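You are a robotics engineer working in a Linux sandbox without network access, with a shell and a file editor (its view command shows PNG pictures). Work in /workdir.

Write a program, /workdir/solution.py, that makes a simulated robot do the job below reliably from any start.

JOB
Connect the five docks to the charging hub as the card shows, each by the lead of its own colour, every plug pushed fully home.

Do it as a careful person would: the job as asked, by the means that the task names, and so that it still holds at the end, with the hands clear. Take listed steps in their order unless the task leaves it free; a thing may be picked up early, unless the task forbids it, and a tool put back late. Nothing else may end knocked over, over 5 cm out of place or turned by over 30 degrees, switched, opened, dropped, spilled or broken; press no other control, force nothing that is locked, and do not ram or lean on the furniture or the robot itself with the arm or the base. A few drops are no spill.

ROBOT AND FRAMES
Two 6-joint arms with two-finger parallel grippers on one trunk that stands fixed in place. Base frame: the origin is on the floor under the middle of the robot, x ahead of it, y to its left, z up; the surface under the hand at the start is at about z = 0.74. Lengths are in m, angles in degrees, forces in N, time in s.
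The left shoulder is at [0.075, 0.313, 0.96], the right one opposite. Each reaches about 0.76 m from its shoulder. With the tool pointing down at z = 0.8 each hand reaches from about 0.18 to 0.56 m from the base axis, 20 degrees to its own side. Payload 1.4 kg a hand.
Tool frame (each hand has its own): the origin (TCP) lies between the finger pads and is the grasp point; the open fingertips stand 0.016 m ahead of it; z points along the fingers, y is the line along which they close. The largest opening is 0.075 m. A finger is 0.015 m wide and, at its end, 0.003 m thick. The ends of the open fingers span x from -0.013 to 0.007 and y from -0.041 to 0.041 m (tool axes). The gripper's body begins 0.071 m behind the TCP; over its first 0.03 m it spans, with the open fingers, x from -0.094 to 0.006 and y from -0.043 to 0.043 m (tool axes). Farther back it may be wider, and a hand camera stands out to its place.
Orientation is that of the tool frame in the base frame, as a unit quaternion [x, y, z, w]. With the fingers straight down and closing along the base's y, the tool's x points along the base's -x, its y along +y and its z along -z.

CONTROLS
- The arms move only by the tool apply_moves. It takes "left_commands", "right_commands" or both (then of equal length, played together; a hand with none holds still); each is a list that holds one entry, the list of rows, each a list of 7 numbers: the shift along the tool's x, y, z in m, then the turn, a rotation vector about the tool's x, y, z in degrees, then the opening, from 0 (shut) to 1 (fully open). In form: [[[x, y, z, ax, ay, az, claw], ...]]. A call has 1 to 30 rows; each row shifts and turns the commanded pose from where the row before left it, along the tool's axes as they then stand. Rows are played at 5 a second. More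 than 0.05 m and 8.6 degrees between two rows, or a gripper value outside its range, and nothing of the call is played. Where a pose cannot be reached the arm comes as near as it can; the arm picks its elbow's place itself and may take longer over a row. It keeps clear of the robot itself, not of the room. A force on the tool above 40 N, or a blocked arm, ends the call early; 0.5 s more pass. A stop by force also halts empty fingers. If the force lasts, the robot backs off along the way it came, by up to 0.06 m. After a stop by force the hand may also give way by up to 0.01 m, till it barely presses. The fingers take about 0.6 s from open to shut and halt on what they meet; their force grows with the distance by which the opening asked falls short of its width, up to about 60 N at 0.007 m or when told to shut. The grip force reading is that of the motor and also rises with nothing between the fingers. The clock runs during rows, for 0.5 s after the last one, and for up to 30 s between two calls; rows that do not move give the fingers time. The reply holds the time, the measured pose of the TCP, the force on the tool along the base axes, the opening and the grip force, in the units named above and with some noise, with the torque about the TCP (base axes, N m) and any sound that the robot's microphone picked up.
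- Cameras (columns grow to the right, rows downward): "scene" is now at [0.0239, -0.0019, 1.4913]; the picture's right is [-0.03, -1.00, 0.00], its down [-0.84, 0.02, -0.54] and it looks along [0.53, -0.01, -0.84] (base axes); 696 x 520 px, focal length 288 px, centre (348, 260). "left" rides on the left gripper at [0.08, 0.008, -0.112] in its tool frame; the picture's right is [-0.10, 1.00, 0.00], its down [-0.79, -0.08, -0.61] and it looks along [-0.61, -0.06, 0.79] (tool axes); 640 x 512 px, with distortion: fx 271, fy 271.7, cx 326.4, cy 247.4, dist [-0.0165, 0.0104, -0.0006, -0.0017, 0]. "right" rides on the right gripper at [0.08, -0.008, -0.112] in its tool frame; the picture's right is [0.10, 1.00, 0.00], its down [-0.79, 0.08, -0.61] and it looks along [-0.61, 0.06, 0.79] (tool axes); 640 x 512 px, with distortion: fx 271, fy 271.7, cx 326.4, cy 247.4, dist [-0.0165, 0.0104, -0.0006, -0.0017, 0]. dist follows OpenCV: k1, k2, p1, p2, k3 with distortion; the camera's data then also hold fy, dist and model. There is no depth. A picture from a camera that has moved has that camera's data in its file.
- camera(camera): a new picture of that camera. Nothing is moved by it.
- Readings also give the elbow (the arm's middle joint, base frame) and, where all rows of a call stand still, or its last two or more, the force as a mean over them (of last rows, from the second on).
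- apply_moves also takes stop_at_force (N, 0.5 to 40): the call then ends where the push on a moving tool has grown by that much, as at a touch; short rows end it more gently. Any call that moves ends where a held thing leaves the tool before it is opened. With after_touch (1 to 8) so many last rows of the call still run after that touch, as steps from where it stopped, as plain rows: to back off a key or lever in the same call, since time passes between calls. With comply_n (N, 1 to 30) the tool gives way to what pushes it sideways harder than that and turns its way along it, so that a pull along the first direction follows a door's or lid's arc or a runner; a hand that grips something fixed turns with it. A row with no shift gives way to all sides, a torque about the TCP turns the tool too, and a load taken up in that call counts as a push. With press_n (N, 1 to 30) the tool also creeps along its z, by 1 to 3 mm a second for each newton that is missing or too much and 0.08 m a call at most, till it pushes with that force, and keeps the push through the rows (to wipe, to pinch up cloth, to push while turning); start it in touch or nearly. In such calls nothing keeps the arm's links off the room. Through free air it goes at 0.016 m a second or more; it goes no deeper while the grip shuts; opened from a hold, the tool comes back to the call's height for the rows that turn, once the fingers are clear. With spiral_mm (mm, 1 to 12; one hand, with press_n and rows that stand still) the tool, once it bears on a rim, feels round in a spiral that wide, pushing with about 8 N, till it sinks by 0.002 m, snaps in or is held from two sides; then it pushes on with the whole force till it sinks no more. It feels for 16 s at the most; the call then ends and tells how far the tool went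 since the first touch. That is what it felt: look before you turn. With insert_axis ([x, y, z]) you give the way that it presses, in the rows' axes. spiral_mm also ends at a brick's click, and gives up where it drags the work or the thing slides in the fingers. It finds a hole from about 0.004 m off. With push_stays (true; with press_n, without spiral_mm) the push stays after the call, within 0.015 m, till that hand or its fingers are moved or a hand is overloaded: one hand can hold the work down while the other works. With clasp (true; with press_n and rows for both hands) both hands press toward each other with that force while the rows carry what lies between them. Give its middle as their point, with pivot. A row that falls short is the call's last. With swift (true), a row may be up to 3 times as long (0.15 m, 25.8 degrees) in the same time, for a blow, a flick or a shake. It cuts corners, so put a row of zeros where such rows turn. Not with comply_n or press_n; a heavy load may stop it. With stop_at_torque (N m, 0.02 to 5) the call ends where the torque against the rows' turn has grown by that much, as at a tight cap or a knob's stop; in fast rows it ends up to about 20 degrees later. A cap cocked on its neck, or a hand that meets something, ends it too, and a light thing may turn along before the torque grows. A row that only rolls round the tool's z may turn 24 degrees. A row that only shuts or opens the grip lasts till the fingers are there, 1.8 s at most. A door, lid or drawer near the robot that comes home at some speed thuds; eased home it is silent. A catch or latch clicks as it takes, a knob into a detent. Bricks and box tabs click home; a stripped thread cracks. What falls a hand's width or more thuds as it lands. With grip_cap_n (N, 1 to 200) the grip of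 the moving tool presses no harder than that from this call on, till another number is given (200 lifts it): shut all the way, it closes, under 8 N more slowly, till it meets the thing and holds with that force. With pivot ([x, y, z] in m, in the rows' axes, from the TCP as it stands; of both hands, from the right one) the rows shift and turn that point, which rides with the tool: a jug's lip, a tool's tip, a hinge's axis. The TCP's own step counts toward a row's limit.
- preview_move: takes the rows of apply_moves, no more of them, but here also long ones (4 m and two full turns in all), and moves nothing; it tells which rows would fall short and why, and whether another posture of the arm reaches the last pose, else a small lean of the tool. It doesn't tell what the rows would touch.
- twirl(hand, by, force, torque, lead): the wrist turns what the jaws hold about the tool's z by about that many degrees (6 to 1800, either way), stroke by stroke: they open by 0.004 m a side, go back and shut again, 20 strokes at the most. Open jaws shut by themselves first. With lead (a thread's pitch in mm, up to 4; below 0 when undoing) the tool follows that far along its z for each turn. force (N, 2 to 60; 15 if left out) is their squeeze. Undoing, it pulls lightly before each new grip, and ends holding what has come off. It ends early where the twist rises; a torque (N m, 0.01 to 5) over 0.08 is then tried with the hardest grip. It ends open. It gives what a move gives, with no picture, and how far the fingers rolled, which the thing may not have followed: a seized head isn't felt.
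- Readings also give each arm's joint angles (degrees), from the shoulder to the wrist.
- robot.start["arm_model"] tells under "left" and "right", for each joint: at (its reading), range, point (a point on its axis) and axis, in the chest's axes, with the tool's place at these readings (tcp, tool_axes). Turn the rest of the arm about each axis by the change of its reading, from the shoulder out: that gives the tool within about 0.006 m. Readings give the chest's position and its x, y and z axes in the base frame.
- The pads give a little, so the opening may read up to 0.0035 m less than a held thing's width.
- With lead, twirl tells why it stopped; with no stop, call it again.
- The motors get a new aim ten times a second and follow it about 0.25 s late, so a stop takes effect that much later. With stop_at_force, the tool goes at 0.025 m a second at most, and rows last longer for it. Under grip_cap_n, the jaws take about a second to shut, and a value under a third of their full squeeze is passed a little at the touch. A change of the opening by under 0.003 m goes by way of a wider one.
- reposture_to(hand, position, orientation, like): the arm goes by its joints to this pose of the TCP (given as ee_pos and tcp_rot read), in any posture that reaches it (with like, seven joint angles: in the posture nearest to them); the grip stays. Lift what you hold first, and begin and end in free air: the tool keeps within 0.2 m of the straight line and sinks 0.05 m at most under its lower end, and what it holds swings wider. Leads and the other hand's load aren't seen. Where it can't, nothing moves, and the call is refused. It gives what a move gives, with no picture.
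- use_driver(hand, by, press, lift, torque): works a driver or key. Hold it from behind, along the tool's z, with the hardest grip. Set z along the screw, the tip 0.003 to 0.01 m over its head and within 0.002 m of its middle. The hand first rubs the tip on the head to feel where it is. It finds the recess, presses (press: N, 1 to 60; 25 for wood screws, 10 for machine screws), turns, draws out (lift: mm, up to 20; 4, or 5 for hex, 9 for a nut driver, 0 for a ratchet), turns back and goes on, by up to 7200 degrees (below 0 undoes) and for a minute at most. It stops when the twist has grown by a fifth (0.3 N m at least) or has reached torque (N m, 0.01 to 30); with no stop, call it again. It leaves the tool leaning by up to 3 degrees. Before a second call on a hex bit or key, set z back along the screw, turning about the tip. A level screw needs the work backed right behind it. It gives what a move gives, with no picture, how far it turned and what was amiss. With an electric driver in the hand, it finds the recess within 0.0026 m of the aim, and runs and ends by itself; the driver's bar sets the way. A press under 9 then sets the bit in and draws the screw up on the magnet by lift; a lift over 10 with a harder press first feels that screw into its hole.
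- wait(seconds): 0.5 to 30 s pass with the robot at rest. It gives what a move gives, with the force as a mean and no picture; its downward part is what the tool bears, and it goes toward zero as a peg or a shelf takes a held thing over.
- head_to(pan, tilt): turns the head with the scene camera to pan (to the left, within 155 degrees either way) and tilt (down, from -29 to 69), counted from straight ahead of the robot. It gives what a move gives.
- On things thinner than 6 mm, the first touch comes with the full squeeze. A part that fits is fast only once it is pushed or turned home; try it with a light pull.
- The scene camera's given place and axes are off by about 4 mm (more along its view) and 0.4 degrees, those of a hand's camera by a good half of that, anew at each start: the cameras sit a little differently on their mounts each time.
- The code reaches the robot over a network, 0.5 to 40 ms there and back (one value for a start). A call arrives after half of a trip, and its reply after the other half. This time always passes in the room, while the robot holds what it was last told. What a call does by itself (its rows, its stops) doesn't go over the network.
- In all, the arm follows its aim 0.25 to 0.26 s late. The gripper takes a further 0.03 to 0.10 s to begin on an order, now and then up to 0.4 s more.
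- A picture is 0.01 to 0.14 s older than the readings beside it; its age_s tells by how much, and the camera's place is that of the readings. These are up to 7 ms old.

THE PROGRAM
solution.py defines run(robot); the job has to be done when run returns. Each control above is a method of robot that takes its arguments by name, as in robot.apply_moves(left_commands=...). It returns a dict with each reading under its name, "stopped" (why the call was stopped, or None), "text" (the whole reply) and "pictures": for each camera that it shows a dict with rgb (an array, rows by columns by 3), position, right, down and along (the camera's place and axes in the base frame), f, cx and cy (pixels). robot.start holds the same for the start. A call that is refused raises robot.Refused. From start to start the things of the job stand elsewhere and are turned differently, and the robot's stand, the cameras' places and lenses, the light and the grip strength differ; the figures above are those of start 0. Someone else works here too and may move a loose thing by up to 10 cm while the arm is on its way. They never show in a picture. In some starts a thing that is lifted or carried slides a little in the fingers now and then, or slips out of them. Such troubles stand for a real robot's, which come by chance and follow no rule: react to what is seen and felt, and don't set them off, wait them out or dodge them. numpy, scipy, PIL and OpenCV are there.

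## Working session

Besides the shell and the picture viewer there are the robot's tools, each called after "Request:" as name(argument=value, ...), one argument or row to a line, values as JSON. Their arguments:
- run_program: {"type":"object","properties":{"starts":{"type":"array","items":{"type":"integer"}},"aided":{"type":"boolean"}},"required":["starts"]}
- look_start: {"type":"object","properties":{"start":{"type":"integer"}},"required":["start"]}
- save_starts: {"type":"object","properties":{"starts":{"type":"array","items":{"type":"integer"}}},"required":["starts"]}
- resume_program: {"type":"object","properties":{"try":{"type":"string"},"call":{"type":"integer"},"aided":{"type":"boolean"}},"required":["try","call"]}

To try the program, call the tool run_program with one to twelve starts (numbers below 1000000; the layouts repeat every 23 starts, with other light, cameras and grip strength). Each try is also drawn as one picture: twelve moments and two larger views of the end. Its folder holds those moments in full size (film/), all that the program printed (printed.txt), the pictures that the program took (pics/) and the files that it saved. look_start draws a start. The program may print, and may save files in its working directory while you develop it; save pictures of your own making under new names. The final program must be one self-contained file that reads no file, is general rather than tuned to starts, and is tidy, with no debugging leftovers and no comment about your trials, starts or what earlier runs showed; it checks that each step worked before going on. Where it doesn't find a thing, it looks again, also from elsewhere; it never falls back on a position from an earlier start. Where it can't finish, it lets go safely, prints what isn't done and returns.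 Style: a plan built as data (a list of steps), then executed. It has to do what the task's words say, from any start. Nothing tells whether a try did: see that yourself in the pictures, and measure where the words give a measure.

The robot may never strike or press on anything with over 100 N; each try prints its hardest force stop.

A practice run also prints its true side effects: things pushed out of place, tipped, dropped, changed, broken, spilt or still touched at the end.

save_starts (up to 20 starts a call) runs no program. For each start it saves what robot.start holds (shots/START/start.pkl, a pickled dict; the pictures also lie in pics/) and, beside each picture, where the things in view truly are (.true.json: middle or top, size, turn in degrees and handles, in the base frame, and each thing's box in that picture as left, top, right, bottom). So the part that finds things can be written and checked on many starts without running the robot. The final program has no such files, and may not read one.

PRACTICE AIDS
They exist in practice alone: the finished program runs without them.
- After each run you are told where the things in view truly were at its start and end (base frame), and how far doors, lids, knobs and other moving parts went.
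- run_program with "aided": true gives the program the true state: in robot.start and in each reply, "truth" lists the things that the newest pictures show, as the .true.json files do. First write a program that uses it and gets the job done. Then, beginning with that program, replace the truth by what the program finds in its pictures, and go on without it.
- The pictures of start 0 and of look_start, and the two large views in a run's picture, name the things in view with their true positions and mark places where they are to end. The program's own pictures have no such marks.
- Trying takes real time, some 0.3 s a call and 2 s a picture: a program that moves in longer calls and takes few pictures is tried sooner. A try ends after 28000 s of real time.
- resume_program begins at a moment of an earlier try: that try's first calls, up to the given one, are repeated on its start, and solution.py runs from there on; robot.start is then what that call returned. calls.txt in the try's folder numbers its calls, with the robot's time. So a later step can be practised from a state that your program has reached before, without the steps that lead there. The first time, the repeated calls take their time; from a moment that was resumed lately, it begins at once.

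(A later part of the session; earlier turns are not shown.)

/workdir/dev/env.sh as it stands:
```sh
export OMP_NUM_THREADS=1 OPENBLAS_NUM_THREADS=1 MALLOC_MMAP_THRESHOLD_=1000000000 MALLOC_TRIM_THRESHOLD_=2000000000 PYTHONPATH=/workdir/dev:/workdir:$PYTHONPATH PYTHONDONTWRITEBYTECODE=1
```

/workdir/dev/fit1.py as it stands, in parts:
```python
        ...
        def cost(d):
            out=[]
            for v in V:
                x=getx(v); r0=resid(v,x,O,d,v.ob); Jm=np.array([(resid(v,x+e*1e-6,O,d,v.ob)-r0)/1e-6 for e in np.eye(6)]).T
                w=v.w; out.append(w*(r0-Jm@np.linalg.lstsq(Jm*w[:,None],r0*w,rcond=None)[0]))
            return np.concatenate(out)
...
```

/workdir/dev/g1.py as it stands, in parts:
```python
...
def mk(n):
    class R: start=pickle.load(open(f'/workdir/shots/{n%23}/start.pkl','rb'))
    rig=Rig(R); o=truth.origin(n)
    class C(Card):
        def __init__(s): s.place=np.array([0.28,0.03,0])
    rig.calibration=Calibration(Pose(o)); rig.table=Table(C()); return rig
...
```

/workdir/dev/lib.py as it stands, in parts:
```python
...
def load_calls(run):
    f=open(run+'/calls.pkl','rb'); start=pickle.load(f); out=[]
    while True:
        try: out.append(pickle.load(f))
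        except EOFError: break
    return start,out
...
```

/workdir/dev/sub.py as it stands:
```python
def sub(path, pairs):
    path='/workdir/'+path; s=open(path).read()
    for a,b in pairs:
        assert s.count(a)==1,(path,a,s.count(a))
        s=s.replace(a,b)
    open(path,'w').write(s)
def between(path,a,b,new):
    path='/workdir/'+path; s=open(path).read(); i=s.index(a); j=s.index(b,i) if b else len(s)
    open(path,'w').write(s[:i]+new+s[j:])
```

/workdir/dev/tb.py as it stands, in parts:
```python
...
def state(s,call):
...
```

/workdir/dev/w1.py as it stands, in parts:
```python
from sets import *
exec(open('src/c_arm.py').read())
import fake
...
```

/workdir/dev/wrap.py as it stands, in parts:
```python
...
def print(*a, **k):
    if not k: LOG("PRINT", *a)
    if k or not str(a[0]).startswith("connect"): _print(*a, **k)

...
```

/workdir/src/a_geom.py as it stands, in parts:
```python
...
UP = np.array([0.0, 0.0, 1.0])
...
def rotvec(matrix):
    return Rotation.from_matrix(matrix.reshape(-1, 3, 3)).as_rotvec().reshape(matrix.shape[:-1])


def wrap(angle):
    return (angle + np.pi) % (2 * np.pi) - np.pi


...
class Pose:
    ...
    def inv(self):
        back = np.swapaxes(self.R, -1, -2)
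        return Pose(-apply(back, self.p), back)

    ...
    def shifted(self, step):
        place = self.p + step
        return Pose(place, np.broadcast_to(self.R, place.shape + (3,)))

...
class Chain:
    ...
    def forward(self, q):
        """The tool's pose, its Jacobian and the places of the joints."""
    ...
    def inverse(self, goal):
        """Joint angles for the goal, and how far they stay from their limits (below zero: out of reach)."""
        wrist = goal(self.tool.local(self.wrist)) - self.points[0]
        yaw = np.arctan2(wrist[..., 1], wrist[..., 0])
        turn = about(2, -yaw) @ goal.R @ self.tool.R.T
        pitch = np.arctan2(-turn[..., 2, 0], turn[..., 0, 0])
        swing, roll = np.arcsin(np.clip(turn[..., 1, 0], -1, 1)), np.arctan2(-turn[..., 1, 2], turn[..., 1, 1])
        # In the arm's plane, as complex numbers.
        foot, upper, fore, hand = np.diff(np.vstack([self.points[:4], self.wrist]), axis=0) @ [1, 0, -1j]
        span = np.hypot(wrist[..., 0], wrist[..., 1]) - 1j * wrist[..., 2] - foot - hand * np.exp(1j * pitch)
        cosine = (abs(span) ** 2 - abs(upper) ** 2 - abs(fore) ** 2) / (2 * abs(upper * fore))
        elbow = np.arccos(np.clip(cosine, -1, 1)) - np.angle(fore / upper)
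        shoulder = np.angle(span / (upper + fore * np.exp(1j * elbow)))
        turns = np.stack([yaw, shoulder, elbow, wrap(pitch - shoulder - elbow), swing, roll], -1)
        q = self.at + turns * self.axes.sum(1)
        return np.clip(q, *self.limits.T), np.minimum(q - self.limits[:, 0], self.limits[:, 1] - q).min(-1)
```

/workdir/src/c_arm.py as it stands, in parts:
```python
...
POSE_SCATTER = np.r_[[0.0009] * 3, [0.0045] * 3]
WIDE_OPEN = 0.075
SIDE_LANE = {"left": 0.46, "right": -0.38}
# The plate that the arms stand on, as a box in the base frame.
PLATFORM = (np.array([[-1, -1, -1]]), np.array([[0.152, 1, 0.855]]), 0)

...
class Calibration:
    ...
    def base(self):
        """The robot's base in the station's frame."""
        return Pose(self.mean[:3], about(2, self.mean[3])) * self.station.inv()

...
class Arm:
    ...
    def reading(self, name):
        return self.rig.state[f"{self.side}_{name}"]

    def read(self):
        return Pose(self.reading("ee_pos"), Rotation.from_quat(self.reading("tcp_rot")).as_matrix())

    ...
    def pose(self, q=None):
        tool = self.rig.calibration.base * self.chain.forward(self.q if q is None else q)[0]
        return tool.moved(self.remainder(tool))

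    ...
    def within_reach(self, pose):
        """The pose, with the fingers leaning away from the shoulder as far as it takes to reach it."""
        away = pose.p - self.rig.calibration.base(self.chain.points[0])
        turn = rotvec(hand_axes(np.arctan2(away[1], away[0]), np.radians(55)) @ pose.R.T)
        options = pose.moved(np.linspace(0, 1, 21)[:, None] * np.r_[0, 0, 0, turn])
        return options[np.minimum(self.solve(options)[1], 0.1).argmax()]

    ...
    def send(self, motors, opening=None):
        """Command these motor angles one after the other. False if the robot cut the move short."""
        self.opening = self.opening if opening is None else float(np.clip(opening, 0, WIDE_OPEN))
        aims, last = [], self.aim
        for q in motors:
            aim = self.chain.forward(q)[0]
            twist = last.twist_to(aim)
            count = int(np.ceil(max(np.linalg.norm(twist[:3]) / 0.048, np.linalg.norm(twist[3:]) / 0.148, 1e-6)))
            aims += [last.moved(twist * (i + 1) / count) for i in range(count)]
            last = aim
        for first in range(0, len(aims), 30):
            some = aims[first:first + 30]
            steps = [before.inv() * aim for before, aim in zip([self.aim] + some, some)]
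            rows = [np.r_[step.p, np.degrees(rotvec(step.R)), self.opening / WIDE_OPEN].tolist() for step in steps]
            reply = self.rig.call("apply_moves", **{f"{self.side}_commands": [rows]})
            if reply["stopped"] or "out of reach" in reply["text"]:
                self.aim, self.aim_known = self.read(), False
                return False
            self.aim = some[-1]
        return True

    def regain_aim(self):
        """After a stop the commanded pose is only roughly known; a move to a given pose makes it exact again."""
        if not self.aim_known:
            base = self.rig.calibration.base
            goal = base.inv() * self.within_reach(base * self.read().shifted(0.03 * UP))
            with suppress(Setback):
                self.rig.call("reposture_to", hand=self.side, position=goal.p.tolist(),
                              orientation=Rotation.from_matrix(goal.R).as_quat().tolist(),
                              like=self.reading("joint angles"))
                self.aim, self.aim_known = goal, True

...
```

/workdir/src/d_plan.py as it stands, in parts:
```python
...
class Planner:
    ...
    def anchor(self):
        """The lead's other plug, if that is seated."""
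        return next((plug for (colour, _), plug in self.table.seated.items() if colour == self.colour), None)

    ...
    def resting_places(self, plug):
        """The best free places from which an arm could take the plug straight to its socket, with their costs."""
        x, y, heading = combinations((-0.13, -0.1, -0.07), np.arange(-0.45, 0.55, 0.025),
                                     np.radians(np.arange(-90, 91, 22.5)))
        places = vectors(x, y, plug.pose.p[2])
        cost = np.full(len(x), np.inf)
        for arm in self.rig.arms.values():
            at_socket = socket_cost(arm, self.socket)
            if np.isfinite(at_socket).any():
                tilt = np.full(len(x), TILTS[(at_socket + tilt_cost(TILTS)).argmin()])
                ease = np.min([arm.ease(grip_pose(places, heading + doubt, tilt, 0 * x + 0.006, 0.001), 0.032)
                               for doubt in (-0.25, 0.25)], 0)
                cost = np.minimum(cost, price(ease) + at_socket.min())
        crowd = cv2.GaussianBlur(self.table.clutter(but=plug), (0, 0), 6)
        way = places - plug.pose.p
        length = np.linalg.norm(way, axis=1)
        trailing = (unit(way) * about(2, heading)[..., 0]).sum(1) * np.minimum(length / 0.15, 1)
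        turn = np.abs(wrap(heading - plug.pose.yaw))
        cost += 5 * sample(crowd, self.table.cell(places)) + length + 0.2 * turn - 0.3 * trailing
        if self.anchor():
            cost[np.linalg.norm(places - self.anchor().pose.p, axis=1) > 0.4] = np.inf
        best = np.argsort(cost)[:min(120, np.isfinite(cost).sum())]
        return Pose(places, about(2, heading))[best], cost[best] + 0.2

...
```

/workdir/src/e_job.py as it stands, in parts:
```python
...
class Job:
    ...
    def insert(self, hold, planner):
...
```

```bash
cd /workdir; grep -E "SEAT|DISTURB|PRESS|PRINT|heard|!!|EMPTY|HOLD" runs/035_start17/log.txt | cut -c1-150 | head -150
```

```text
[23 52] HOLD blue hub insert left cost 0.0 [-0.1546  0.3067  0.0185] tilt 25 heading -96 None
[41 81]     heard: snap
[42 84] SEATED blue hub
[48 98] HOLD blue dock insert left cost 1.1 [-0.0549  0.2266  0.0184] tilt 30 heading -69 None
[65 123]     heard: snap
[66 126] SEATED blue dock
[70 133] HOLD yellow hub insert left cost 2.2 [-0.1675  0.4082  0.0178] tilt 40 heading -82 None
[88 165]     heard: snap
[89 168] SEATED yellow hub
[95 179] HOLD yellow dock insert left cost 0.3 [-0.1083  0.3866  0.0184] tilt 30 heading 17 None
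[112 206]     heard: snap
[113 209] SEATED yellow dock
[118 220] HOLD red hub insert left cost 3.4 [0.1093 0.3878 0.0181] tilt 35 heading -91 None
[137 255]     heard: snap
[138 258] SEATED red hub
[144 270] HOLD red dock insert left cost 1.8 [0.1596 0.3455 0.0181] tilt 35 heading -47 None
[170 312]     heard: snap
[171 315] SEATED red dock
[176 326] HOLD green hub insert right cost 1.4 [-0.075  -0.3674  0.0185] tilt 25 heading 68 None
[194 356]     heard: snap
[195 359] SEATED green hub
[201 371] HOLD green dock insert right cost 0.3 [-0.0099 -0.3555  0.0184] tilt 30 heading 28 None
[212 391]     heard: snap
[213 394] SEATED green dock
[217 401] HOLD orange hub insert right cost 0.3 [ 0.0294 -0.3188  0.0185] tilt 25 heading 78 None
[229 424]     heard: snap
[230 427] SEATED orange hub
[236 438] HOLD orange dock insert right cost 0.4 [ 0.0958 -0.3193  0.0184] tilt 30 heading 5 None
[251 465]     heard: snap
[252 468] SEATED orange dock
[263 488] SEAT blue dock True fit 0.95 [-1.   0.1  0.1] [-0.7  0.3  2. ]
[266 497] SEAT red dock True fit 0.80 [-0.3  0.2  0.1] [ 1.5  0.7 -0.3]
[268 499] SEAT yellow dock False fit 0.91 [-0.4  0.9 -0.2] [ 1.   0.4 -1.3]
[270 501] SEAT red hub False fit 0.67 [-2.  -0.7  0.5] [-0.4  0.8 -3.2]
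[274 509] PRESS red hub gap 17.0
[277 521] SEATED red hub
[281 528] SEAT red hub True fit 0.70 [-0.6  0.3  0.1] [-0.3  1.3 -1.6]
[284 536] SEAT blue hub False fit 0.69 [-2.8 -0.3  0.1] [-1.1  1.1 -1.3]
[288 544] PRESS blue hub gap 0.1
[288 544] PRINT make_sure blue hub: the blue hub plug is not in its socket
[292 550] SEAT orange hub False fit 0.65 [-2.2 -1.4 -0.4] [-1.1  0.1  2.8]
[296 557] PRESS orange hub gap 0.0
[296 557] PRINT make_sure orange hub: the orange hub plug is not in its socket
[300 563] SEAT yellow hub False fit 0.69 [ 1.1 -1.  -0.2] [-1.1 -0.   1.4]
[302 565] SEAT green hub False fit 0.60 [ 1.8 -0.7 -0. ] [-0.9  1.1  0.7]
[304 566] SEAT orange dock True fit 0.96 [-0.5 -0.2  0.1] [-1.3  1.1 -0.3]
[307 577] SEAT green dock False fit 0.81 [ 0.4  1.  -0.3] [ 0.5  0.5 -2.1]
[320 623] HOLD blue hub rake left cost 6.3 [-0.0921  0.1697  0.0173] tilt 32 heading -73 [-0.1451  0.477   0.0174]
[323 635]     heard: pop, pop
[328 646] HOLD blue hub insert left cost 1.0 [-0.1148  0.2956  0.0185] tilt 25 heading -30 None
[346 673]     heard: snap
[347 675] SEATED blue hub
[356 696] HOLD orange hub rake right cost 7.3 [-0.1638 -0.1344  0.0174] tilt 20 heading 46 [-0.1088 -0.4456  0.0174]
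[359 709]     heard: pop
[362 713] EMPTY ('orange', 'dock')
[364 716] EMPTY ('red', 'dock')
[376 754] HOLD orange hub rake right cost 9.9 [-0.0865 -0.1826  0.0174] tilt 20 heading 35 [-0.141  -0.4937  0.0174]
[388 793] HOLD orange hub rake right cost 8.5 [-0.114  -0.0763  0.0174] tilt 20 heading 55 [-0.0848 -0.2603  0.0173]
[398 820] HOLD orange hub rake right cost 8.5 [-0.1    -0.0563  0.0174] tilt 20 heading 57 [-0.0793 -0.1916  0.0173]
[408 847] HOLD orange hub rake right cost 8.5 [-0.099  -0.0741  0.0173] tilt 32 heading 19 [-0.0408 -0.3833  0.0174]
[411 860]     heard: pop
[422 878] PRESS blue hub gap 16.7
[425 890] SEATED blue hub
[431 899] PRESS green dock gap 12.7
[434 912] SEATED green dock
[440 920] PRESS green hub gap 16.9
[443 933] SEATED green hub
[449 942] PRESS red hub gap 0.1
[449 942] PRINT connect orange hub: the red hub plug is not in its socket
[455 953] HOLD orange hub insert right cost 1.6 [-0.0424 -0.1797  0.0185] tilt 25 heading 16 None
[461 963]    !! apply_moves stopped in row 8 (right hand): the held thing left the tool; the comma []
[461 963] PRINT connect orange hub: the right arm stopped short: stopped in row 8 (right hand): the held thing left the tool; the commanded pose is no
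[468 976] HOLD orange dock insert right cost 0.3 [-0.0554 -0.3857  0.0184] tilt 30 heading -58 None
[487 1006]     heard: snap
[488 1009] SEATED orange dock
[500 1028] PRESS green hub gap 17.2
[501 1030] DISTURB ('green', 'hub') 0.011 0.0 [-0.0733  0.3951  0.7805] [5.0, 0.3, -3.3]
[501 1030] SEATED green hub
[507 1038] PRESS orange dock gap 12.9
[508 1040] DISTURB ('orange', 'dock') 0.005 0.25 [-0.5674 -4.0493  0.5933] [2.9, 0.3, -1.0]
[508 1040] SEATED orange dock
[514 1049] PRESS blue hub gap 17.1
[515 1051] DISTURB ('blue', 'hub') 0.011 0.15 [-0.3592 -1.9728  0.5848] [3.7, 1.5, -2.8]
[515 1051] SEATED blue hub
[521 1060] PRESS green dock gap 12.8
[522 1061] DISTURB ('green', 'dock') 0.005 0.0 [-0.1466 -0.4578  0.8221] [3.4, -0.6, -2.7]
[522 1061] SEATED green dock
[528 1070] PRESS yellow hub gap 17.4
[529 1072] DISTURB ('yellow', 'hub') 0.002 -0.25 [-1.21    5.6959  0.0478] [-2.2, -2.3, 0.5]
[529 1072] SEATED yellow hub
[535 1080] PRESS yellow dock gap 12.8
[536 1082] DISTURB ('yellow', 'dock') 0.005 -0.25 [-1.4556  4.5796  0.1061] [-1.5, -2.5, -0.3]
[536 1082] SEATED yellow dock
[541 1094] SEAT blue dock True fit 0.94 [-1.   0.1  0.1] [-0.5  0.4 -0.9]
[544 1104] SEAT yellow dock False fit 0.31 [-0.9  0.7 -0.3] [  0.2  -0.1 -12.3]
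[548 1112] PRESS yellow dock gap 0.0
[548 1112] PRINT make_sure yellow dock: the yellow dock plug is not in its socket
[553 1122] SEAT blue hub False fit 0.74 [-2.1 -1.3 -0.3] [-0.3  1.8  1.7]
[557 1129] PRESS blue hub gap 16.9
[560 1142] SEATED blue hub
[564 1148] SEAT blue hub False fit 0.68 [-2.2 -1.  -0.3] [-0.7  0.1  1.5]
[568 1156] PRESS blue hub gap 0.0
[568 1156] PRINT make_sure blue hub: the blue hub plug is not in its socket
[572 1162] SEAT yellow hub False fit 0.84 [-2.5 -1.4 -0.5] [-0.6  0.4 -7.5]
[576 1170] PRESS yellow hub gap 0.0
[576 1170] PRINT make_sure yellow hub: the yellow hub plug is not in its socket
[577 1171]     heard: pop
[580 1176] SEAT green hub False fit 0.56 [-1.2 -1.5 -0.4] [-0.7 -0.2  2.1]
[582 1178] SEAT orange dock False fit 0.08 [-6.9 -0.1  0. ] [-0.1  0.6  0.9]
[586 1186] PRESS orange dock gap 0.0
[586 1186] PRINT make_sure orange dock: the orange dock plug is not in its socket
[590 1194] SEAT green dock False fit 0.55 [ 0.2  1.  -0.4] [ 0.  -0.  -6.1]
[594 1202] PRESS green dock gap 12.8
[597 1215] SEATED green dock
[601 1224] SEAT green dock False fit 0.69 [ 0.1  1.1 -0.4] [ 0.2  0.2 -2.8]
[603 1231] HOLD red dock insert right cost 1.4 [-0.06    0.2547  0.0184] tilt 30 heading 11 None
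[631 1282]     heard: snap
[632 1286] SEATED red dock
[645 1326] HOLD yellow dock rake left cost 4.7 [-0.0769 -0.0507  0.0173] tilt 32 heading -54 [-0.0935  0.0427  0.0173]
[659 1364] HOLD yellow dock insert right cost 1.4 [-0.0454  0.0341  0.0184] tilt 30 heading -13 None
[665 1377]     heard: pop
[682 1400]     heard: snap
[683 1403] SEATED yellow hub
[695 1421] PRESS yellow hub gap 17.0
[698 1434] SEATED yellow hub
[704 1443] PRESS red dock gap 12.7
[707 1455] SEATED red dock
[713 1465] PRESS green dock gap 12.9
[716 1476]    !! apply_moves stopped in row 14 (right hand): the arm was blocked; the commanded pos []
[716 1476] SEATED green dock
[723 1485] PRESS green hub gap 16.9
[726 1498] SEATED green hub
[733 1512] PRESS blue dock gap 0.0
[733 1512] PRINT connect yellow dock: the blue dock plug is not in its socket
[760 1591] HOLD yellow dock rake right cost 6.9 [-0.0678  0.1723  0.0173] tilt 32 heading 82 [-0.0917  0.0394  0.0173]
[785 1664] HOLD yellow dock insert left cost 1.6 [-0.0248  0.1239  0.0184] tilt 30 heading 3 None
[794 1676] PRINT connect yellow dock: the fingers missed it
[815 1731] HOLD yellow dock shift right cost 4.8 [-0.026   0.1708  0.0178] tilt 40 heading -8 [-0.0773  0.3358  0.0338]
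[822 1742] PRINT connect yellow dock: the fingers missed it
[844 1802] HOLD yellow dock rake right cost 5.1 [-0.1673  0.0103  0.0173] tilt 32 heading 74 [-0.1449 -0.1221  0.0173]
[855 1831] HOLD red hub rake left cost 7.6 [-0.1103  0.2136  0.0173] tilt 32 heading -70 [-0.1434  0.3951  0.0173]
[867 1856] HOLD red hub rake left cost 5.1 [-0.0372  0.0301  0.0174] tilt 20 heading -81 [-0.0706  0.2157  0.0173]
[877 1874]     heard: pop, pop
[889 1897] PRESS yellow hub gap 0.0
[889 1897] PRINT connect red hub: the yellow hub plug is not in its socket
[901 1912] PRESS red dock gap 13.0
[904 1924] SEATED red dock
[910 1934] PRESS green dock gap 13.0
[913 1947] SEATED green dock
[919 1956] PRESS green hub gap 17.0
```

```bash
cd /workdir; . dev/env.sh; cd dev; sed -n '/^\[266 /,/^\[300 /p' ../runs/035_start17/log.txt | cut -c1-160; python - <<'E'
from lib import *
import glob
st,calls=load_calls('/workdir/runs/035_start17')
for i in list(range(269,297))+list(range(727,734)):
    n,kw,r=calls[i]
    if n=='camera': continue
    s='left' if 'left_commands' in kw else 'right'
    rows=kw.get(s+'_commands')
    print(i+1,s, rows and len(rows[0]),r.get(s+'_joint angles'),r.get(s+'_ee_pos'),r.get(s+'_contact_force'),r.get(s+'_finger_gap'))
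out=[]
for d in sorted(glob.glob('/workdir/runs/0[23]*/calls.pkl')):
    try: st,calls=load_calls(d[:-10])
    except Exception as e: continue
    m=[min(r['left_joint angles'][3],r['right_joint angles'][3]) for n,kw,r in calls if 'left_joint angles' in r]
    if m: out.append((min(m),d.split('/')[-2]))
print(len(out),sorted(out)[:15])
E
```

```text
[266 497] fix left 62 [-0.7 -2.2  0.8] [-0.21 -0.06  0.17] chi 3.8
[266 497] SEAT red dock True fit 0.80 [-0.3  0.2  0.1] [ 1.5  0.7 -0.3]
[266 497] TRUE red dock True ([0.469, 0.102, 0.77], -90.0, 90)
[266 497] viewpoint left [-90.   0.] 0.02 0.1
[268 499] fix left 28 [-0.5 -1.6  0.1] [-0.2   0.02  0.19] chi 1.9
[268 499] SEAT yellow dock False fit 0.91 [-0.4  0.9 -0.2] [ 1.   0.4 -1.3]
[268 499] TRUE yellow dock True ([0.471, 0.022, 0.77], -90.0, 90)
[268 499] viewpoint left [-90.  20.] 0.008 0.1
[270 501] fix left 36 [ 0.6  1.4 -0.5] [ 0.08 -0.12  0.12] chi 1.5
[270 501] SEAT red hub False fit 0.67 [-2.  -0.7  0.5] [-0.4  0.8 -3.2]
[272 505] fix left 123 [0.5 1.3 0.1] [ 0.17 -0.38  0.06] chi 2.3
[274 509] PRESS red hub gap 17.0
[275 512]    push 15 [ 8.3 -0.9  0.2] [0 0] tongue 9.5
[276 517]    push 19 [8.9 0.3 0.4] [0 0] tongue 9.5
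[277 521]    push 22 [ 8.8 -1.3  1.3] [0 0] tongue 9.5
[277 521] SEATED red hub
[279 524] TRUE red hub False ([0.47, -0.056, 0.77], -91.0, 90)
[279 524] viewpoint left [-90.  20.] 0.008 0.1
[281 528] fix left 40 [-0.2  0.4 -0.2] [-0.04 -0.13  0.35] chi 1.0
[281 528] SEAT red hub True fit 0.70 [-0.6  0.3  0.1] [-0.3  1.3 -1.6]
[281 528] TRUE red hub True ([0.47, -0.056, 0.77], -91.0, 90)
[281 528] viewpoint right [90.  0.] 0.032 0.5
[284 536] fix right 8 [ 0.9 -0.7  0.3] [-0.01 -0.01 -0.21] chi 0.9
[284 536] SEAT blue hub False fit 0.69 [-2.8 -0.3  0.1] [-1.1  1.1 -1.3]
[286 540] fix right 114 [ 1.9 -0.2  0.4] [-0.18 -0.09  0.09] chi 2.3
[288 544] PRESS blue hub gap 0.1
[288 544] PRINT make_sure blue hub: the blue hub plug is not in its socket
[290 546] TRUE blue hub True ([0.469, -0.088, 0.769], -90.0, 95)
[290 546] viewpoint right [90.  0.] 0.02 0.0
[292 550] fix right 6 [-0.  -0.4 -0.3] [-0.09  0.1  -0.09] chi 0.3
[292 550] SEAT orange hub False fit 0.65 [-2.2 -1.4 -0.4] [-1.1  0.1  2.8]
[294 554] fix right 100 [1.4 0.2 0.3] [ 0.02 -0.12  0.12] chi 1.3
[296 557] PRESS orange hub gap 0.0
[296 557] PRINT make_sure orange hub: the orange hub plug is not in its socket
[298 560] TRUE orange hub True ([0.469, -0.12, 0.769], -90.0, 95)
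[298 560] viewpoint right [90.  0.] 0.008 0.0
[300 563] fix right 0 [0. 0. 0.] [0. 0. 0.] chi 0.0
271 left 15 [44.1, 52.7, 0.0, 66.0, 42.3, 103.5, 41.6] [0.4418, -0.0555, 0.8151] [-1.1, 0.9, -0.6] 0.0262
273 left 6 [44.4, 55.1, 0.0, 69.4, 35.8, 103.8, 41.6] [0.4419, -0.0579, 0.7821] [-0.3, -0.1, 1.4] 0.0262
274 left 3 [44.4, 55.1, 0.0, 69.5, 35.7, 103.9, 41.6] [0.4419, -0.0578, 0.7818] [0.1, 0.1, 2.9] 0.017
275 left 16 [45.2, 55.2, 0.0, 69.5, 35.5, 106.7, 45.8] [0.4428, -0.0602, 0.7821] [3.2, -1.9, -0.5] 0.017
276 left 19 [44.7, 55.2, 0.0, 69.4, 35.8, 105.5, 44.9] [0.4438, -0.0586, 0.7825] [2.0, -1.6, -1.3] 0.017
277 left 19 [45.0, 55.7, 0.0, 68.4, 36.6, 106.5, 45.7] [0.4431, -0.0599, 0.7819] [1.8, -2.2, 3.4] 0.017
278 left 3 [44.9, 55.6, 0.0, 69.1, 36.5, 106.4, 45.7] [0.4421, -0.0571, 0.7795] [0.2, 0.8, 0.3] 0.0257
279 left 5 [45.4, 52.5, 0.0, 68.9, 40.7, 106.4, 46.5] [0.4333, -0.0554, 0.8035] [0.4, 1.1, -1.1] 0.0257
280 left 17 [41.2, 67.2, 0.0, 31.2, 66.9, 73.4, -43.7] [0.4584, -0.073, 0.8436] [1.4, 0.1, 0.7] 0.0751
282 left 22 [-30.6, -2.6, 0.0, 102.8, 80.3, 87.8, -26.1] [0.2413, 0.4221, 0.9991] [-1.9, -0.4, -0.8] 0.0751
283 right 14 [37.3, 46.3, 0.0, 73.4, 56.5, 88.5, -52.0] [0.4303, -0.056, 0.8302] [-1.9, -1.5, -0.8] 0.0745
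285 right 16 [31.3, 30.9, 0.0, 103.6, 21.1, 102.3, 31.8] [0.441, -0.0837, 0.8222] [-0.3, -0.1, 0.3] 0.026
287 right 6 [31.7, 34.8, 0.0, 105.8, 15.6, 102.3, 31.8] [0.4374, -0.0819, 0.7894] [-2.1, -0.1, 4.6] 0.026
288 right 3 [32.1, 35.0, 0.0, 105.9, 14.5, 101.6, 31.8] [0.4374, -0.0761, 0.7886] [-1.5, 0.2, 4.2] 0.0001
289 right 3 [32.1, 34.9, 0.0, 105.9, 14.6, 101.5, 31.8] [0.4378, -0.0757, 0.7892] [-1.3, 0.1, 2.5] 0.0098
290 right 5 [32.0, 30.7, 0.0, 103.8, 21.1, 101.5, 31.7] [0.4359, -0.0773, 0.8223] [-0.1, -0.1, -1.5] 0.0098
291 right 16 [32.7, 44.1, 0.0, 77.7, 55.1, 88.6, -56.2] [0.4417, -0.0936, 0.8298] [-2.7, -1.1, -0.2] 0.075
293 right 15 [26.4, 27.5, 0.0, 109.5, 16.5, 98.7, 23.1] [0.4433, -0.1186, 0.8224] [-0.2, 0.5, 2.0] 0.0257
295 right 6 [27.0, 31.4, 0.0, 112.2, 10.5, 99.0, 23.3] [0.4383, -0.1176, 0.7891] [-1.3, -1.3, 3.9] 0.0257
296 right 3 [27.2, 31.6, 0.0, 112.4, 10.2, 99.2, 23.4] [0.4371, -0.1165, 0.7869] [-1.0, 0.5, 3.5] 0.0
297 right 3 [27.1, 31.5, 0.0, 112.4, 10.3, 99.1, 23.3] [0.4374, -0.1169, 0.7881] [0.2, -0.4, 0.8] 0.0101
728 right 5 [18.3, 24.1, 0.0, 117.6, 11.7, 96.6, 17.9] [0.4387, -0.1802, 0.812] [0.2, -0.2, -1.8] 0.0258
729 right 17 [-28.2, -3.1, 0.0, 102.7, 77.3, 88.8, -27.7] [0.256, -0.4242, 0.9996] [0.1, 0.1, -0.7] 0.0748
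730 left 16 [17.3, 23.9, 0.0, 118.4, 9.4, 97.2, 18.6] [0.4453, 0.187, 0.8128] [0.5, -0.4, 0.8] 0.0216
732 left 6 [17.5, 28.6, 0.0, 120.6, 2.5, 97.4, 18.6] [0.445, 0.1867, 0.7803] [-1.9, 1.2, 3.7] 0.0217
733 left 3 [17.8, 28.9, 0.0, 120.6, 2.2, 97.1, 18.7] [0.4441, 0.1835, 0.7789] [-2.2, 0.1, 3.5] 0.0
734 left 3 [17.2, 28.9, 0.0, 120.7, 2.5, 97.5, 18.3] [0.4437, 0.1893, 0.7783] [-1.3, -0.3, 1.2] 0.0096
51 [(1.1, '035_start14'), (21.9, '024_start216'), (24.0, '022_start208'), (24.3, '022_start209'), (24.8, '022_start200'), (24.9, '035_start17'), (26.5, '034_start244'), (26.8, '024_start217'), (26.9, '026_start221'), (27.0, '022_start211'), (27.2, '034_start247'), (27.7, '022_start207'), (28.2, '024_start221'), (28.3, '035_start3'), (28.5, '034_start246')]
```

```bash
cd /workdir; sed -n 80,290p src/b_view.py; sed -n '/^def robust_fit/,/^class Chain/p' src/a_geom.py; ls runs/034_start243 runs/034_start245; ls shots/3 shots/3/pics
```

```text
        return np.stack([self.lens[0, 0] * u + self.lens[0, 2], self.lens[1, 1] * v + self.lens[1, 2]], -1)

    def rays(self, uv, camera=None):
        uv = np.asarray(uv, float)
        xy = cv2.undistortPoints(uv.reshape(-1, 1, 2), self.lens, self.dist).reshape(-1, 2)
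        return (np.c_[xy, np.ones(len(xy))] @ (camera or self.camera).R.T).reshape(uv.shape[:-1] + (3,))

    def on_level(self, uv, z):
        rays = self.rays(uv)
        return self.camera.p + rays * ((z - self.camera.p[2]) / np.minimum(rays[..., 2], -1e-3))[..., None]

    def shows(self, uv, margin=5):
        return (uv > margin).all(-1) & (uv < self.size - 1 - margin).all(-1) & (sample(self.blocked, uv) == 0)

    def pixel_size(self, point):
        return np.linalg.norm(point - self.camera.p) / self.lens[0, 0]

    def edge_normals(self, points, normals, tangents, camera=None):
        """Pixel places of outline points and the outward direction there."""
        uv = self.project(points, camera)
        along = unit(self.project(points + 1e-4 * tangents, camera) - uv)
        out = self.project(points + 1e-4 * normals, camera) - uv
        return uv, unit(out - along * (out * along).sum(-1, keepdims=True))

    def find_edges(self, inside, uv, normals, reach):
        """Where, within reach along the normals, the map 'inside' ends, and how clearly."""
        t = np.arange(-reach - 4, reach + 4.01, 0.5)
        across = np.array([-1, 0, 1])[:, None] * (normals[:, ::-1] * [1, -1])[:, None, None]
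        spots = uv[:, None, None] + t[:, None, None] * normals[:, None, None] + across
        member, colour = sample(inside, spots).mean(2), sample(self.image, spots).mean(2)
        k = np.arange(8, len(t) - 8)
        inner, outer = k[:, None] - np.arange(2, 7), k[:, None] + np.arange(2, 7)
        step = member[:, inner].mean(2) - member[:, outer].mean(2) + 0.25 * (member[:, k - 1] - member[:, k + 1])
        best = np.argmax(step - 0.25 * (t[k] / reach) ** 2, 1)
        row = np.arange(len(uv))
        col = row[:, None]
        contrast = colour[col, inner[best]].mean(1) - colour[col, outer[best]].mean(1)
        profile = np.einsum("nmc,nc->nm", colour, contrast)
        slope = np.zeros_like(profile)
        slope[:, 1:-1] = profile[:, :-2] - profile[:, 2:]
        window = k[best][:, None] + np.arange(-3, 4)
        peak = window[row, np.argmax(slope[col, window], 1)]
        weight = np.maximum(slope[col, peak[:, None] + np.arange(-2, 3)] - 0.4 * slope[row, peak][:, None], 0)
        offset = t[peak] + 0.5 * (weight @ np.arange(-2, 3)) / (weight.sum(1) + 1e-9)
        return uv + offset[:, None] * normals, step[row, best]


def gripper_parts(gap):
    """Corners of the gripper's body and of its two fingers, in the tool's frame."""
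    body = [(x, y, z) for x in (-0.094, 0.007) for y in (-0.043, 0.043) for z in (-0.064, -0.10)]
    finger = np.array([(0.007, 0, 0.016), (0.007, 0.003, 0.016), (-0.013, 0, 0.016), (-0.013, 0.003, 0.016),
                       (0.007, 0.009, -0.008), (0.007, 0.025, -0.06), (-0.06, 0.025, -0.06), (0.007, 0.002, -0.07),
                       (-0.06, 0.002, -0.07)]) + [0, gap / 2, 0]
    return [np.array(body), finger, finger * [1, -1, 1]]


def gripper_mask(view, mount, gap, margin):
    mask = np.zeros(view.image.shape[:2], np.uint8)
    for part in gripper_parts(gap):
        cv2.fillConvexPoly(mask, cv2.convexHull(np.round(view.project(part, mount)).astype(np.int32)), 1)
    return cv2.dilate(mask, disc(margin))


# ---------------------------------------------------------------- the charging station

def station_boxes():
    boxes = {name: (np.array([0, y - DOCK_SIZE[1] / 2, 0]), DOCK_SIZE * [1, 0.5, 1] + [0, y, 0])
             for name, y in DOCK_Y.items()}
    boxes["hub"] = (HUB_SIZE * [0, -0.5, 0], HUB_SIZE * [1, 0.5, 1])
    return boxes


MARK_PITCH = 0.3
MARKS = ([(np.array([0, y, DIGIT_Z]), draw_strokes(DIGITS[n], 2.2, (6.5, 8), MARK_PITCH)) for n, y in PORT_Y.items()]
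         + [(np.array([0, y, SOCKET_Z]), draw_strokes(RIMS["wide"], 0.8, (8.4, 5), MARK_PITCH))
            for y in PORT_Y.values()]
         + [(np.array([0, y, SOCKET_Z]), draw_strokes(RIMS[DOCK_SOCKET[name]], 0.8, (6.6, 5.4), MARK_PITCH))
            for name, y in DOCK_Y.items()])


def station_edges(view, camera, reach):
    """Outline points of the docks with the pixel places found for them; the camera is in the station's frame."""
    boxes, found = station_boxes(), [np.zeros((0, 7))]
    for name in DOCK_Y:
        middle = sum(boxes[name]) / 2
        spacing = max(0.004, 2.5 * np.linalg.norm(camera.p - middle) / view.lens[0, 0])
        points, normals, tangents = box_outline(DOCK_SIZE, DOCK_ROUNDING, camera.p - middle, spacing)
        keep = (points[:, 0] < 0.005) | (points[:, 2] < 0.015)
        points = points + middle
        uv, out = view.edge_normals(points, normals, tangents, camera)
        keep &= view.shows(uv)
        for other, (low, high) in boxes.items():
            if other != name:
                keep &= ~behind_box(camera.p, points, low - 0.001, high + 0.001)
        if keep.any():
            seen, clear = view.find_edges(view.colour(name), uv[keep], out[keep], reach)
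            found.append(np.c_[points[keep], seen, out[keep]][clear > 0.5])
    return np.vstack(found)


def station_marks(view, camera, reach):
    """The same for the digits and sockets: two rows for each, one along u and one along v."""
    pale, found = view.image.min(2), [np.zeros((0, 7))]
    for place, template in MARKS:
        uv = view.project(place, camera)
        sight = place - camera.p
        pixel = np.linalg.norm(sight) / view.lens[0, 0] * 1000 / MARK_PITCH
        if not ((uv > 8).all() and (uv < view.size - 9).all()) or unit(sight)[0] < 0.35 or pixel > 5:
            continue
        half = np.array(template.shape) // 2 + int(min(reach * pixel, 30)) + 2
        down, right = np.mgrid[-half[0]:half[0] + 1, -half[1]:half[1] + 1] * MARK_PITCH / 1000
        patch = sample(pale, view.project(place - np.stack([0 * down, right, down], -1), camera))
        score, offset = best_match(patch, cv2.GaussianBlur(template, (0, 0), 0.7 * pixel))
        if score > 0.66:
            seen = view.project(place - np.r_[0, offset] * MARK_PITCH / 1000, camera)
            found.append(np.array([np.r_[place, seen, 2, 0], np.r_[place, seen, 0, 2]]))
    return np.vstack(found)


def fit_station(view, camera_of, x, prior, reaches):
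    """Refine x so that camera_of(x), the camera in the station's frame, explains the picture.

    Returns x, what the picture tells of it, and the number of features that agree."""
    info, agree = np.zeros((len(x), len(x))), 0
    for reach in reaches:
        camera = camera_of(x)
        found = np.vstack([station_edges(view, camera, reach), station_marks(view, camera, reach)])
        if len(found) < 12:
            return x, 0 * info, 0

        def residuals(y):
            return ((view.project(found[:, :3], camera_of(y)) - found[:, 3:5]) * found[:, 5:]).sum(1)

        x, info = robust_fit(residuals, x, prior, max(0.4, reach / 5))
        agree = int((np.abs(residuals(x)) < 0.8).sum())
    return x, info, agree


def dock_overlap(view, cameras, shifts):
    """For each camera (in the station's frame) and pixel shift: how well the docks cover their colours."""
    side = np.linspace(-0.028, 0.028, 5)
    inner = [(0, y, z) for y in side for z in (0.005, 0.017, 0.04)] + [(0.02, y, 0.045) for y in side]
    outer = [(-0.006, y, 0) for y in side] + [(0, y, z) for y in (-0.037, 0.037) for z in (0.005, 0.018, 0.03)]
    weights = np.r_[np.ones(len(inner)), -np.ones(len(outer))]
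    scores = np.zeros((len(cameras), len(shifts)))
    for name, y in DOCK_Y.items():
        evidence = cv2.GaussianBlur((view.colour(name) - 0.3) * (view.blocked == 0), (0, 0), 1.2)
        points = np.array(inner + outer) + [0, y, 0]
        for score, camera in zip(scores, cameras):
            score += sample(evidence, view.project(points, camera) + shifts[:, None]) @ weights
    return scores


def find_station(view):
    """The station's pose from a picture of the whole table, or None."""
    x, y = np.meshgrid(np.arange(0.3, 0.7, 0.008), np.arange(-0.35, 0.25, 0.008))
    places = np.stack([x.ravel(), y.ravel(), np.full(x.size, TABLE_Z)], -1)
    probes = np.array([(0, -0.022, 0.012), (0, 0.022, 0.012), (0.004, -0.025, 0.045), (0.004, 0.025, 0.045),
                       (0.045, -0.026, 0.045), (0.045, 0.026, 0.045), (-0.014, -0.02, 0), (-0.014, 0.02, 0)])
    weights = np.array([1, 1, 1, 1, 1, 1, -1, -1])
    evidence = {name: cv2.GaussianBlur(view.colour(name), (0, 0), 1.0) for name in DOCK_Y}
    best, station = 0.0, None
    for yaw in np.radians(np.arange(-24, 25, 3)):
        turn = Pose(R=rot(yaw * UP))
        scores = sum(sample(evidence[name], view.project(places[:, None] + turn(probes + [0, y, 0]))) @ weights
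                     for name, y in DOCK_Y.items())
        if scores.max() > best:
            best, station = scores.max(), Pose(places[scores.argmax()], turn.R)
    if best < 16:
        return None

    def placed(x):
        return station.moved(np.r_[x[:2], 0, 0, 0, x[2]])

    x, _, agree = fit_station(view, lambda x: placed(x).inv() * view.camera, np.zeros(3),
                              np.diag(1 / np.array([0.03, 0.03, 0.1]) ** 2), (4, 3, 2))
    return placed(x) if agree > 30 else None


def fit_fingertips(view, mount):
    """The camera's pose on the gripper, from the outline of the open fingertips; None if they aren't clear."""
    rim = ([(0.0407 + 0.18 * (0.015 - z), z, 1, 0.18) for z in np.arange(-0.008, 0.0141, 0.002)]
           + [(0.0371 - 0.3 * (0.014 - z), z, -1, 0.3) for z in np.arange(0.007, 0.0141, 0.001)]
           + [(y, 0.016, 0, 1) for y in (0.0392, 0.0395, 0.0398)])
    rim = np.vstack([np.array(rim) * [side, 1, side, 1] for side in (-1, 1)])
    points = np.c_[np.full(len(rim), 0.007), rim[:, :2]]
    normals = np.c_[np.zeros(len(rim)), rim[:, 2:]]
    tangents = np.cross(normals, [1, 0, 0])
    bright = view.hsv[..., 2]
    ground = np.median(sample(bright, view.project([(0.007, y, 0.03) for y in np.arange(-0.05, 0.05, 0.005)], mount)))
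    dark = np.clip((0.8 - bright / ground) / 0.3, 0, 1).astype(np.float32)
    shifts = np.stack(np.meshgrid(*[np.arange(-0.009, 0.0091, 0.001)] * 2, np.arange(-0.009, 0.0091, 0.003)), -1)
    shifts = shifts.reshape(-1, 1, 3) @ mount.R.T
    cover = (sample(dark, view.project(points - 0.001 * normals - shifts, mount))
             - sample(dark, view.project(points + 0.001 * normals - shifts, mount))).sum(1)
    x, miss = shifts[cover.argmax(), 0], np.ones(1)
    for reach in (3, 2, 2):
        uv, out = view.edge_normals(points, normals, tangents, mount.shifted(x))
        seen, clear = view.find_edges(dark, uv, out, reach)
        keep = clear > 0.4

        def residuals(y):
            return ((view.project(points, mount.shifted(y)) - seen) * out).sum(1)[keep]

        x, _ = robust_fit(residuals, x, np.eye(3) / 0.005 ** 2, 0.5)
        miss = np.abs(residuals(x))
    return mount.shifted(x) if (miss < 0.8).sum() > 0.7 * len(points) else None

def robust_fit(residuals, x, prior, noise, rounds=4):
    """Minimise outlier-proof pixel residuals plus x' prior x. Returns x and what the data tell of it."""
    info = np.zeros((len(x), len(x)))
    for _ in range(rounds):
        r = residuals(x)
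        jac = np.array([(residuals(x + 1e-6 * e) - r) / 1e-6 for e in np.eye(len(x))]).T
        weight = 1 / (1 + (r / noise) ** 2) / (2 * noise) ** 2
        info = jac.T @ (jac * weight[:, None])
        x = x - np.linalg.solve(info + prior, jac.T @ (weight * r) + prior @ x)
    return x, info


class Chain:
runs/034_start243:
calls.pkl
calls.txt
film.png
log.txt
printed.txt
solution.py
tables.pkl
views.pkl

runs/034_start245:
calls.pkl
calls.txt
film.png
log.txt
printed.txt
solution.py
tables.pkl
views.pkl
shots/3:
pics
start.pkl

shots/3/pics:
000_left.json
000_left.png
000_left.true.json
000_right.json
000_right.png
000_right.true.json
000_scene.json
000_scene.png
000_scene.true.json
```

```bash
cd /workdir; . dev/env.sh; cd dev; grep -n "JOINTS" ../src/*.py | head -3; python - <<'E'
from sub import *
sub('src/a_geom.py',[('''        elbow = np.arccos(np.clip(cosine, -1, 1)) - np.angle(fore / upper)
        shoulder = np.angle(span / (upper + fore * np.exp(1j * elbow)))
        turns = np.stack([yaw, shoulder, elbow, wrap(pitch - shoulder - elbow), swing, roll], -1)
''','''        elbow = np.arccos(np.clip(cosine, -1, 1)) - np.angle(fore / upper)
        bent = np.maximum(elbow, self.limits[2, 0] - self.at[2])
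        shoulder = np.angle(span / (upper + fore * np.exp(1j * bent)))
        turns = np.stack([yaw, shoulder, elbow, wrap(pitch - shoulder - bent), swing, roll], -1)
''')])
sub('src/c_arm.py',[('''            if reply["stopped"] or "out of reach" in reply["text"]:
''','''            if reply["stopped"] or "out of reach" in reply["text"] or self.reading("joint angles")[3] < STRAIGHT_ELBOW:
'''),
('''WIDE_OPEN = 0.075
''','''WIDE_OPEN = 0.075
# Below this angle the elbow may go over and lock on the wrong side.
STRAIGHT_ELBOW = 17
'''),
('''            goal = base.inv() * self.within_reach(base * self.read().shifted(0.03 * UP))
            with suppress(Setback):
''','''            goal = base.inv() * self.within_reach(base * self.read().shifted(0.03 * UP))
            posture = np.insert(np.degrees(self.chain.inverse(goal)[0]), 2, 0)
            with suppress(Setback):
'''),
('''                              orientation=Rotation.from_matrix(goal.R).as_quat().tolist(),
                              like=self.reading("joint angles"))
''','''                              orientation=Rotation.from_matrix(goal.R).as_quat().tolist(), like=posture.tolist())
''')])
sub('src/d_plan.py',[('''        if self.anchor():
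            cost[np.linalg.norm(places''','''        # Behind a seated plug its cable hangs in the air, and a tongue may get under it.
        cost += sum(np.exp(-((y - seated.pose.p[1]) / 0.03) ** 2) for seated in self.table.seated.values())
        if self.anchor():
            cost[np.linalg.norm(places''')])
E
cat > el.py <<'E'
from g1 import *
from lib import load_calls
st,calls=load_calls('/workdir/runs/035_start14')
rig=mk(14); arm=rig.arms['left']
print(np.degrees(arm.chain.at), arm.chain.axes.sum(1))
foot, upper, fore, hand = np.diff(np.vstack([arm.chain.points[:4], arm.chain.wrist]), axis=0) @ [1, 0, -1j]
print('straight at',90-np.degrees(np.angle(fore/upper)),abs(upper),abs(fore))
for i in (307,309,311,312,313,314,315):
    rig.state=calls[i][2]; q,m=arm.chain.inverse(arm.read()); base=rig.calibration.base
    goal = base.inv() * arm.within_reach(base * arm.read().shifted(0.03 * UP))
    print(i+1,rig.state['left_joint angles'],np.degrees(q).round(1),'%.2f'%m,((arm.chain.forward(q)[0].p-arm.read().p)*1000).round(1),'goal',np.degrees(arm.chain.inverse(goal)[0]).round(1), np.degrees(rotvec(goal.R@arm.read().R.T)).round(1))
E
python el.py
```

```text
../src/a_geom.py:52:JOINTS = [0, 1, 3, 4, 5, 6]
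../src/a_geom.py:191:        self.limits = np.radians(model["range"])[JOINTS]
../src/a_geom.py:193:        self.at = np.radians(model["at"])[JOINTS]
[ 0.  0. 90.  0. 90.  0.] [-1.  1.  1.  1.  1. -1.]
straight at 13.752944770007758 0.26398426056581714 0.2522701838499974
308 [54.2, 68.4, 0.0, 33.7, 54.0, 114.6, 48.5] [ 54.2  68.5  33.6  54.1 114.5  48.5] 0.24 [ 0. -0. -0.] goal [ 54.2  65.3  33.5  55.4 114.1  45.8] [-0.3 -1.1 -2.4]
310 [54.0, 71.3, 0.0, 38.7, 47.4, 114.5, 48.2] [ 53.9  71.2  38.8  47.4 114.5  48.2] 0.33 [0. 0. 0.] goal [ 53.9  70.2  33.9  53.2 114.5  48.2] [0. 0. 0.]
312 [55.9, 82.2, 0.0, 16.6, 59.0, 119.9, 58.1] [ 55.8  80.6  20.   57.3 119.8  58.1] -0.07 [-0.4  0.6 -0.1] goal [ 55.8  74.1  26.8  54.6 119.4  54.7] [-0.2 -1.  -2.8]
313 [55.9, 86.6, 0.0, 14.7, 67.0, 120.1, 58.7] [ 55.9  84.1  20.   64.2 120.1  58.6] -0.03 [-0.2  0.3 -0. ] goal [ 56.   74.3  33.4  57.8 120.   55.3] [-0.7 -1.  -2.9]
314 [56.3, 90.6, 0.0, 5.9, 78.8, 119.9, 59.1] [ 56.3  82.4  22.8  70.1 119.9  59. ] 0.05 [ 0.  0. -0.] goal [ 56.4  72.5  36.1  63.6 119.9  55.8] [-1.  -1.1 -2.9]
315 [56.3, 87.8, 0.0, 1.1, 80.9, 119.8, 57.0] [ 56.2  75.   27.2  67.5 119.7  56.9] 0.13 [ 0. -0.  0.] goal [ 56.3  68.3  34.   64.6 119.6  53.7] [-0.8 -1.  -2.8]
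316 [7.1, 88.5, 0.0, 2.3, 89.5, 74.3, 70.2] [ 7.  77.7 24.5 78.2 74.3 70.1] 0.08 [ 0. -0.  0.] goal [ 7.7 72.7 26.8 78.4 76.3 67.4] [ 1.7 -3.3 -3.3]
```

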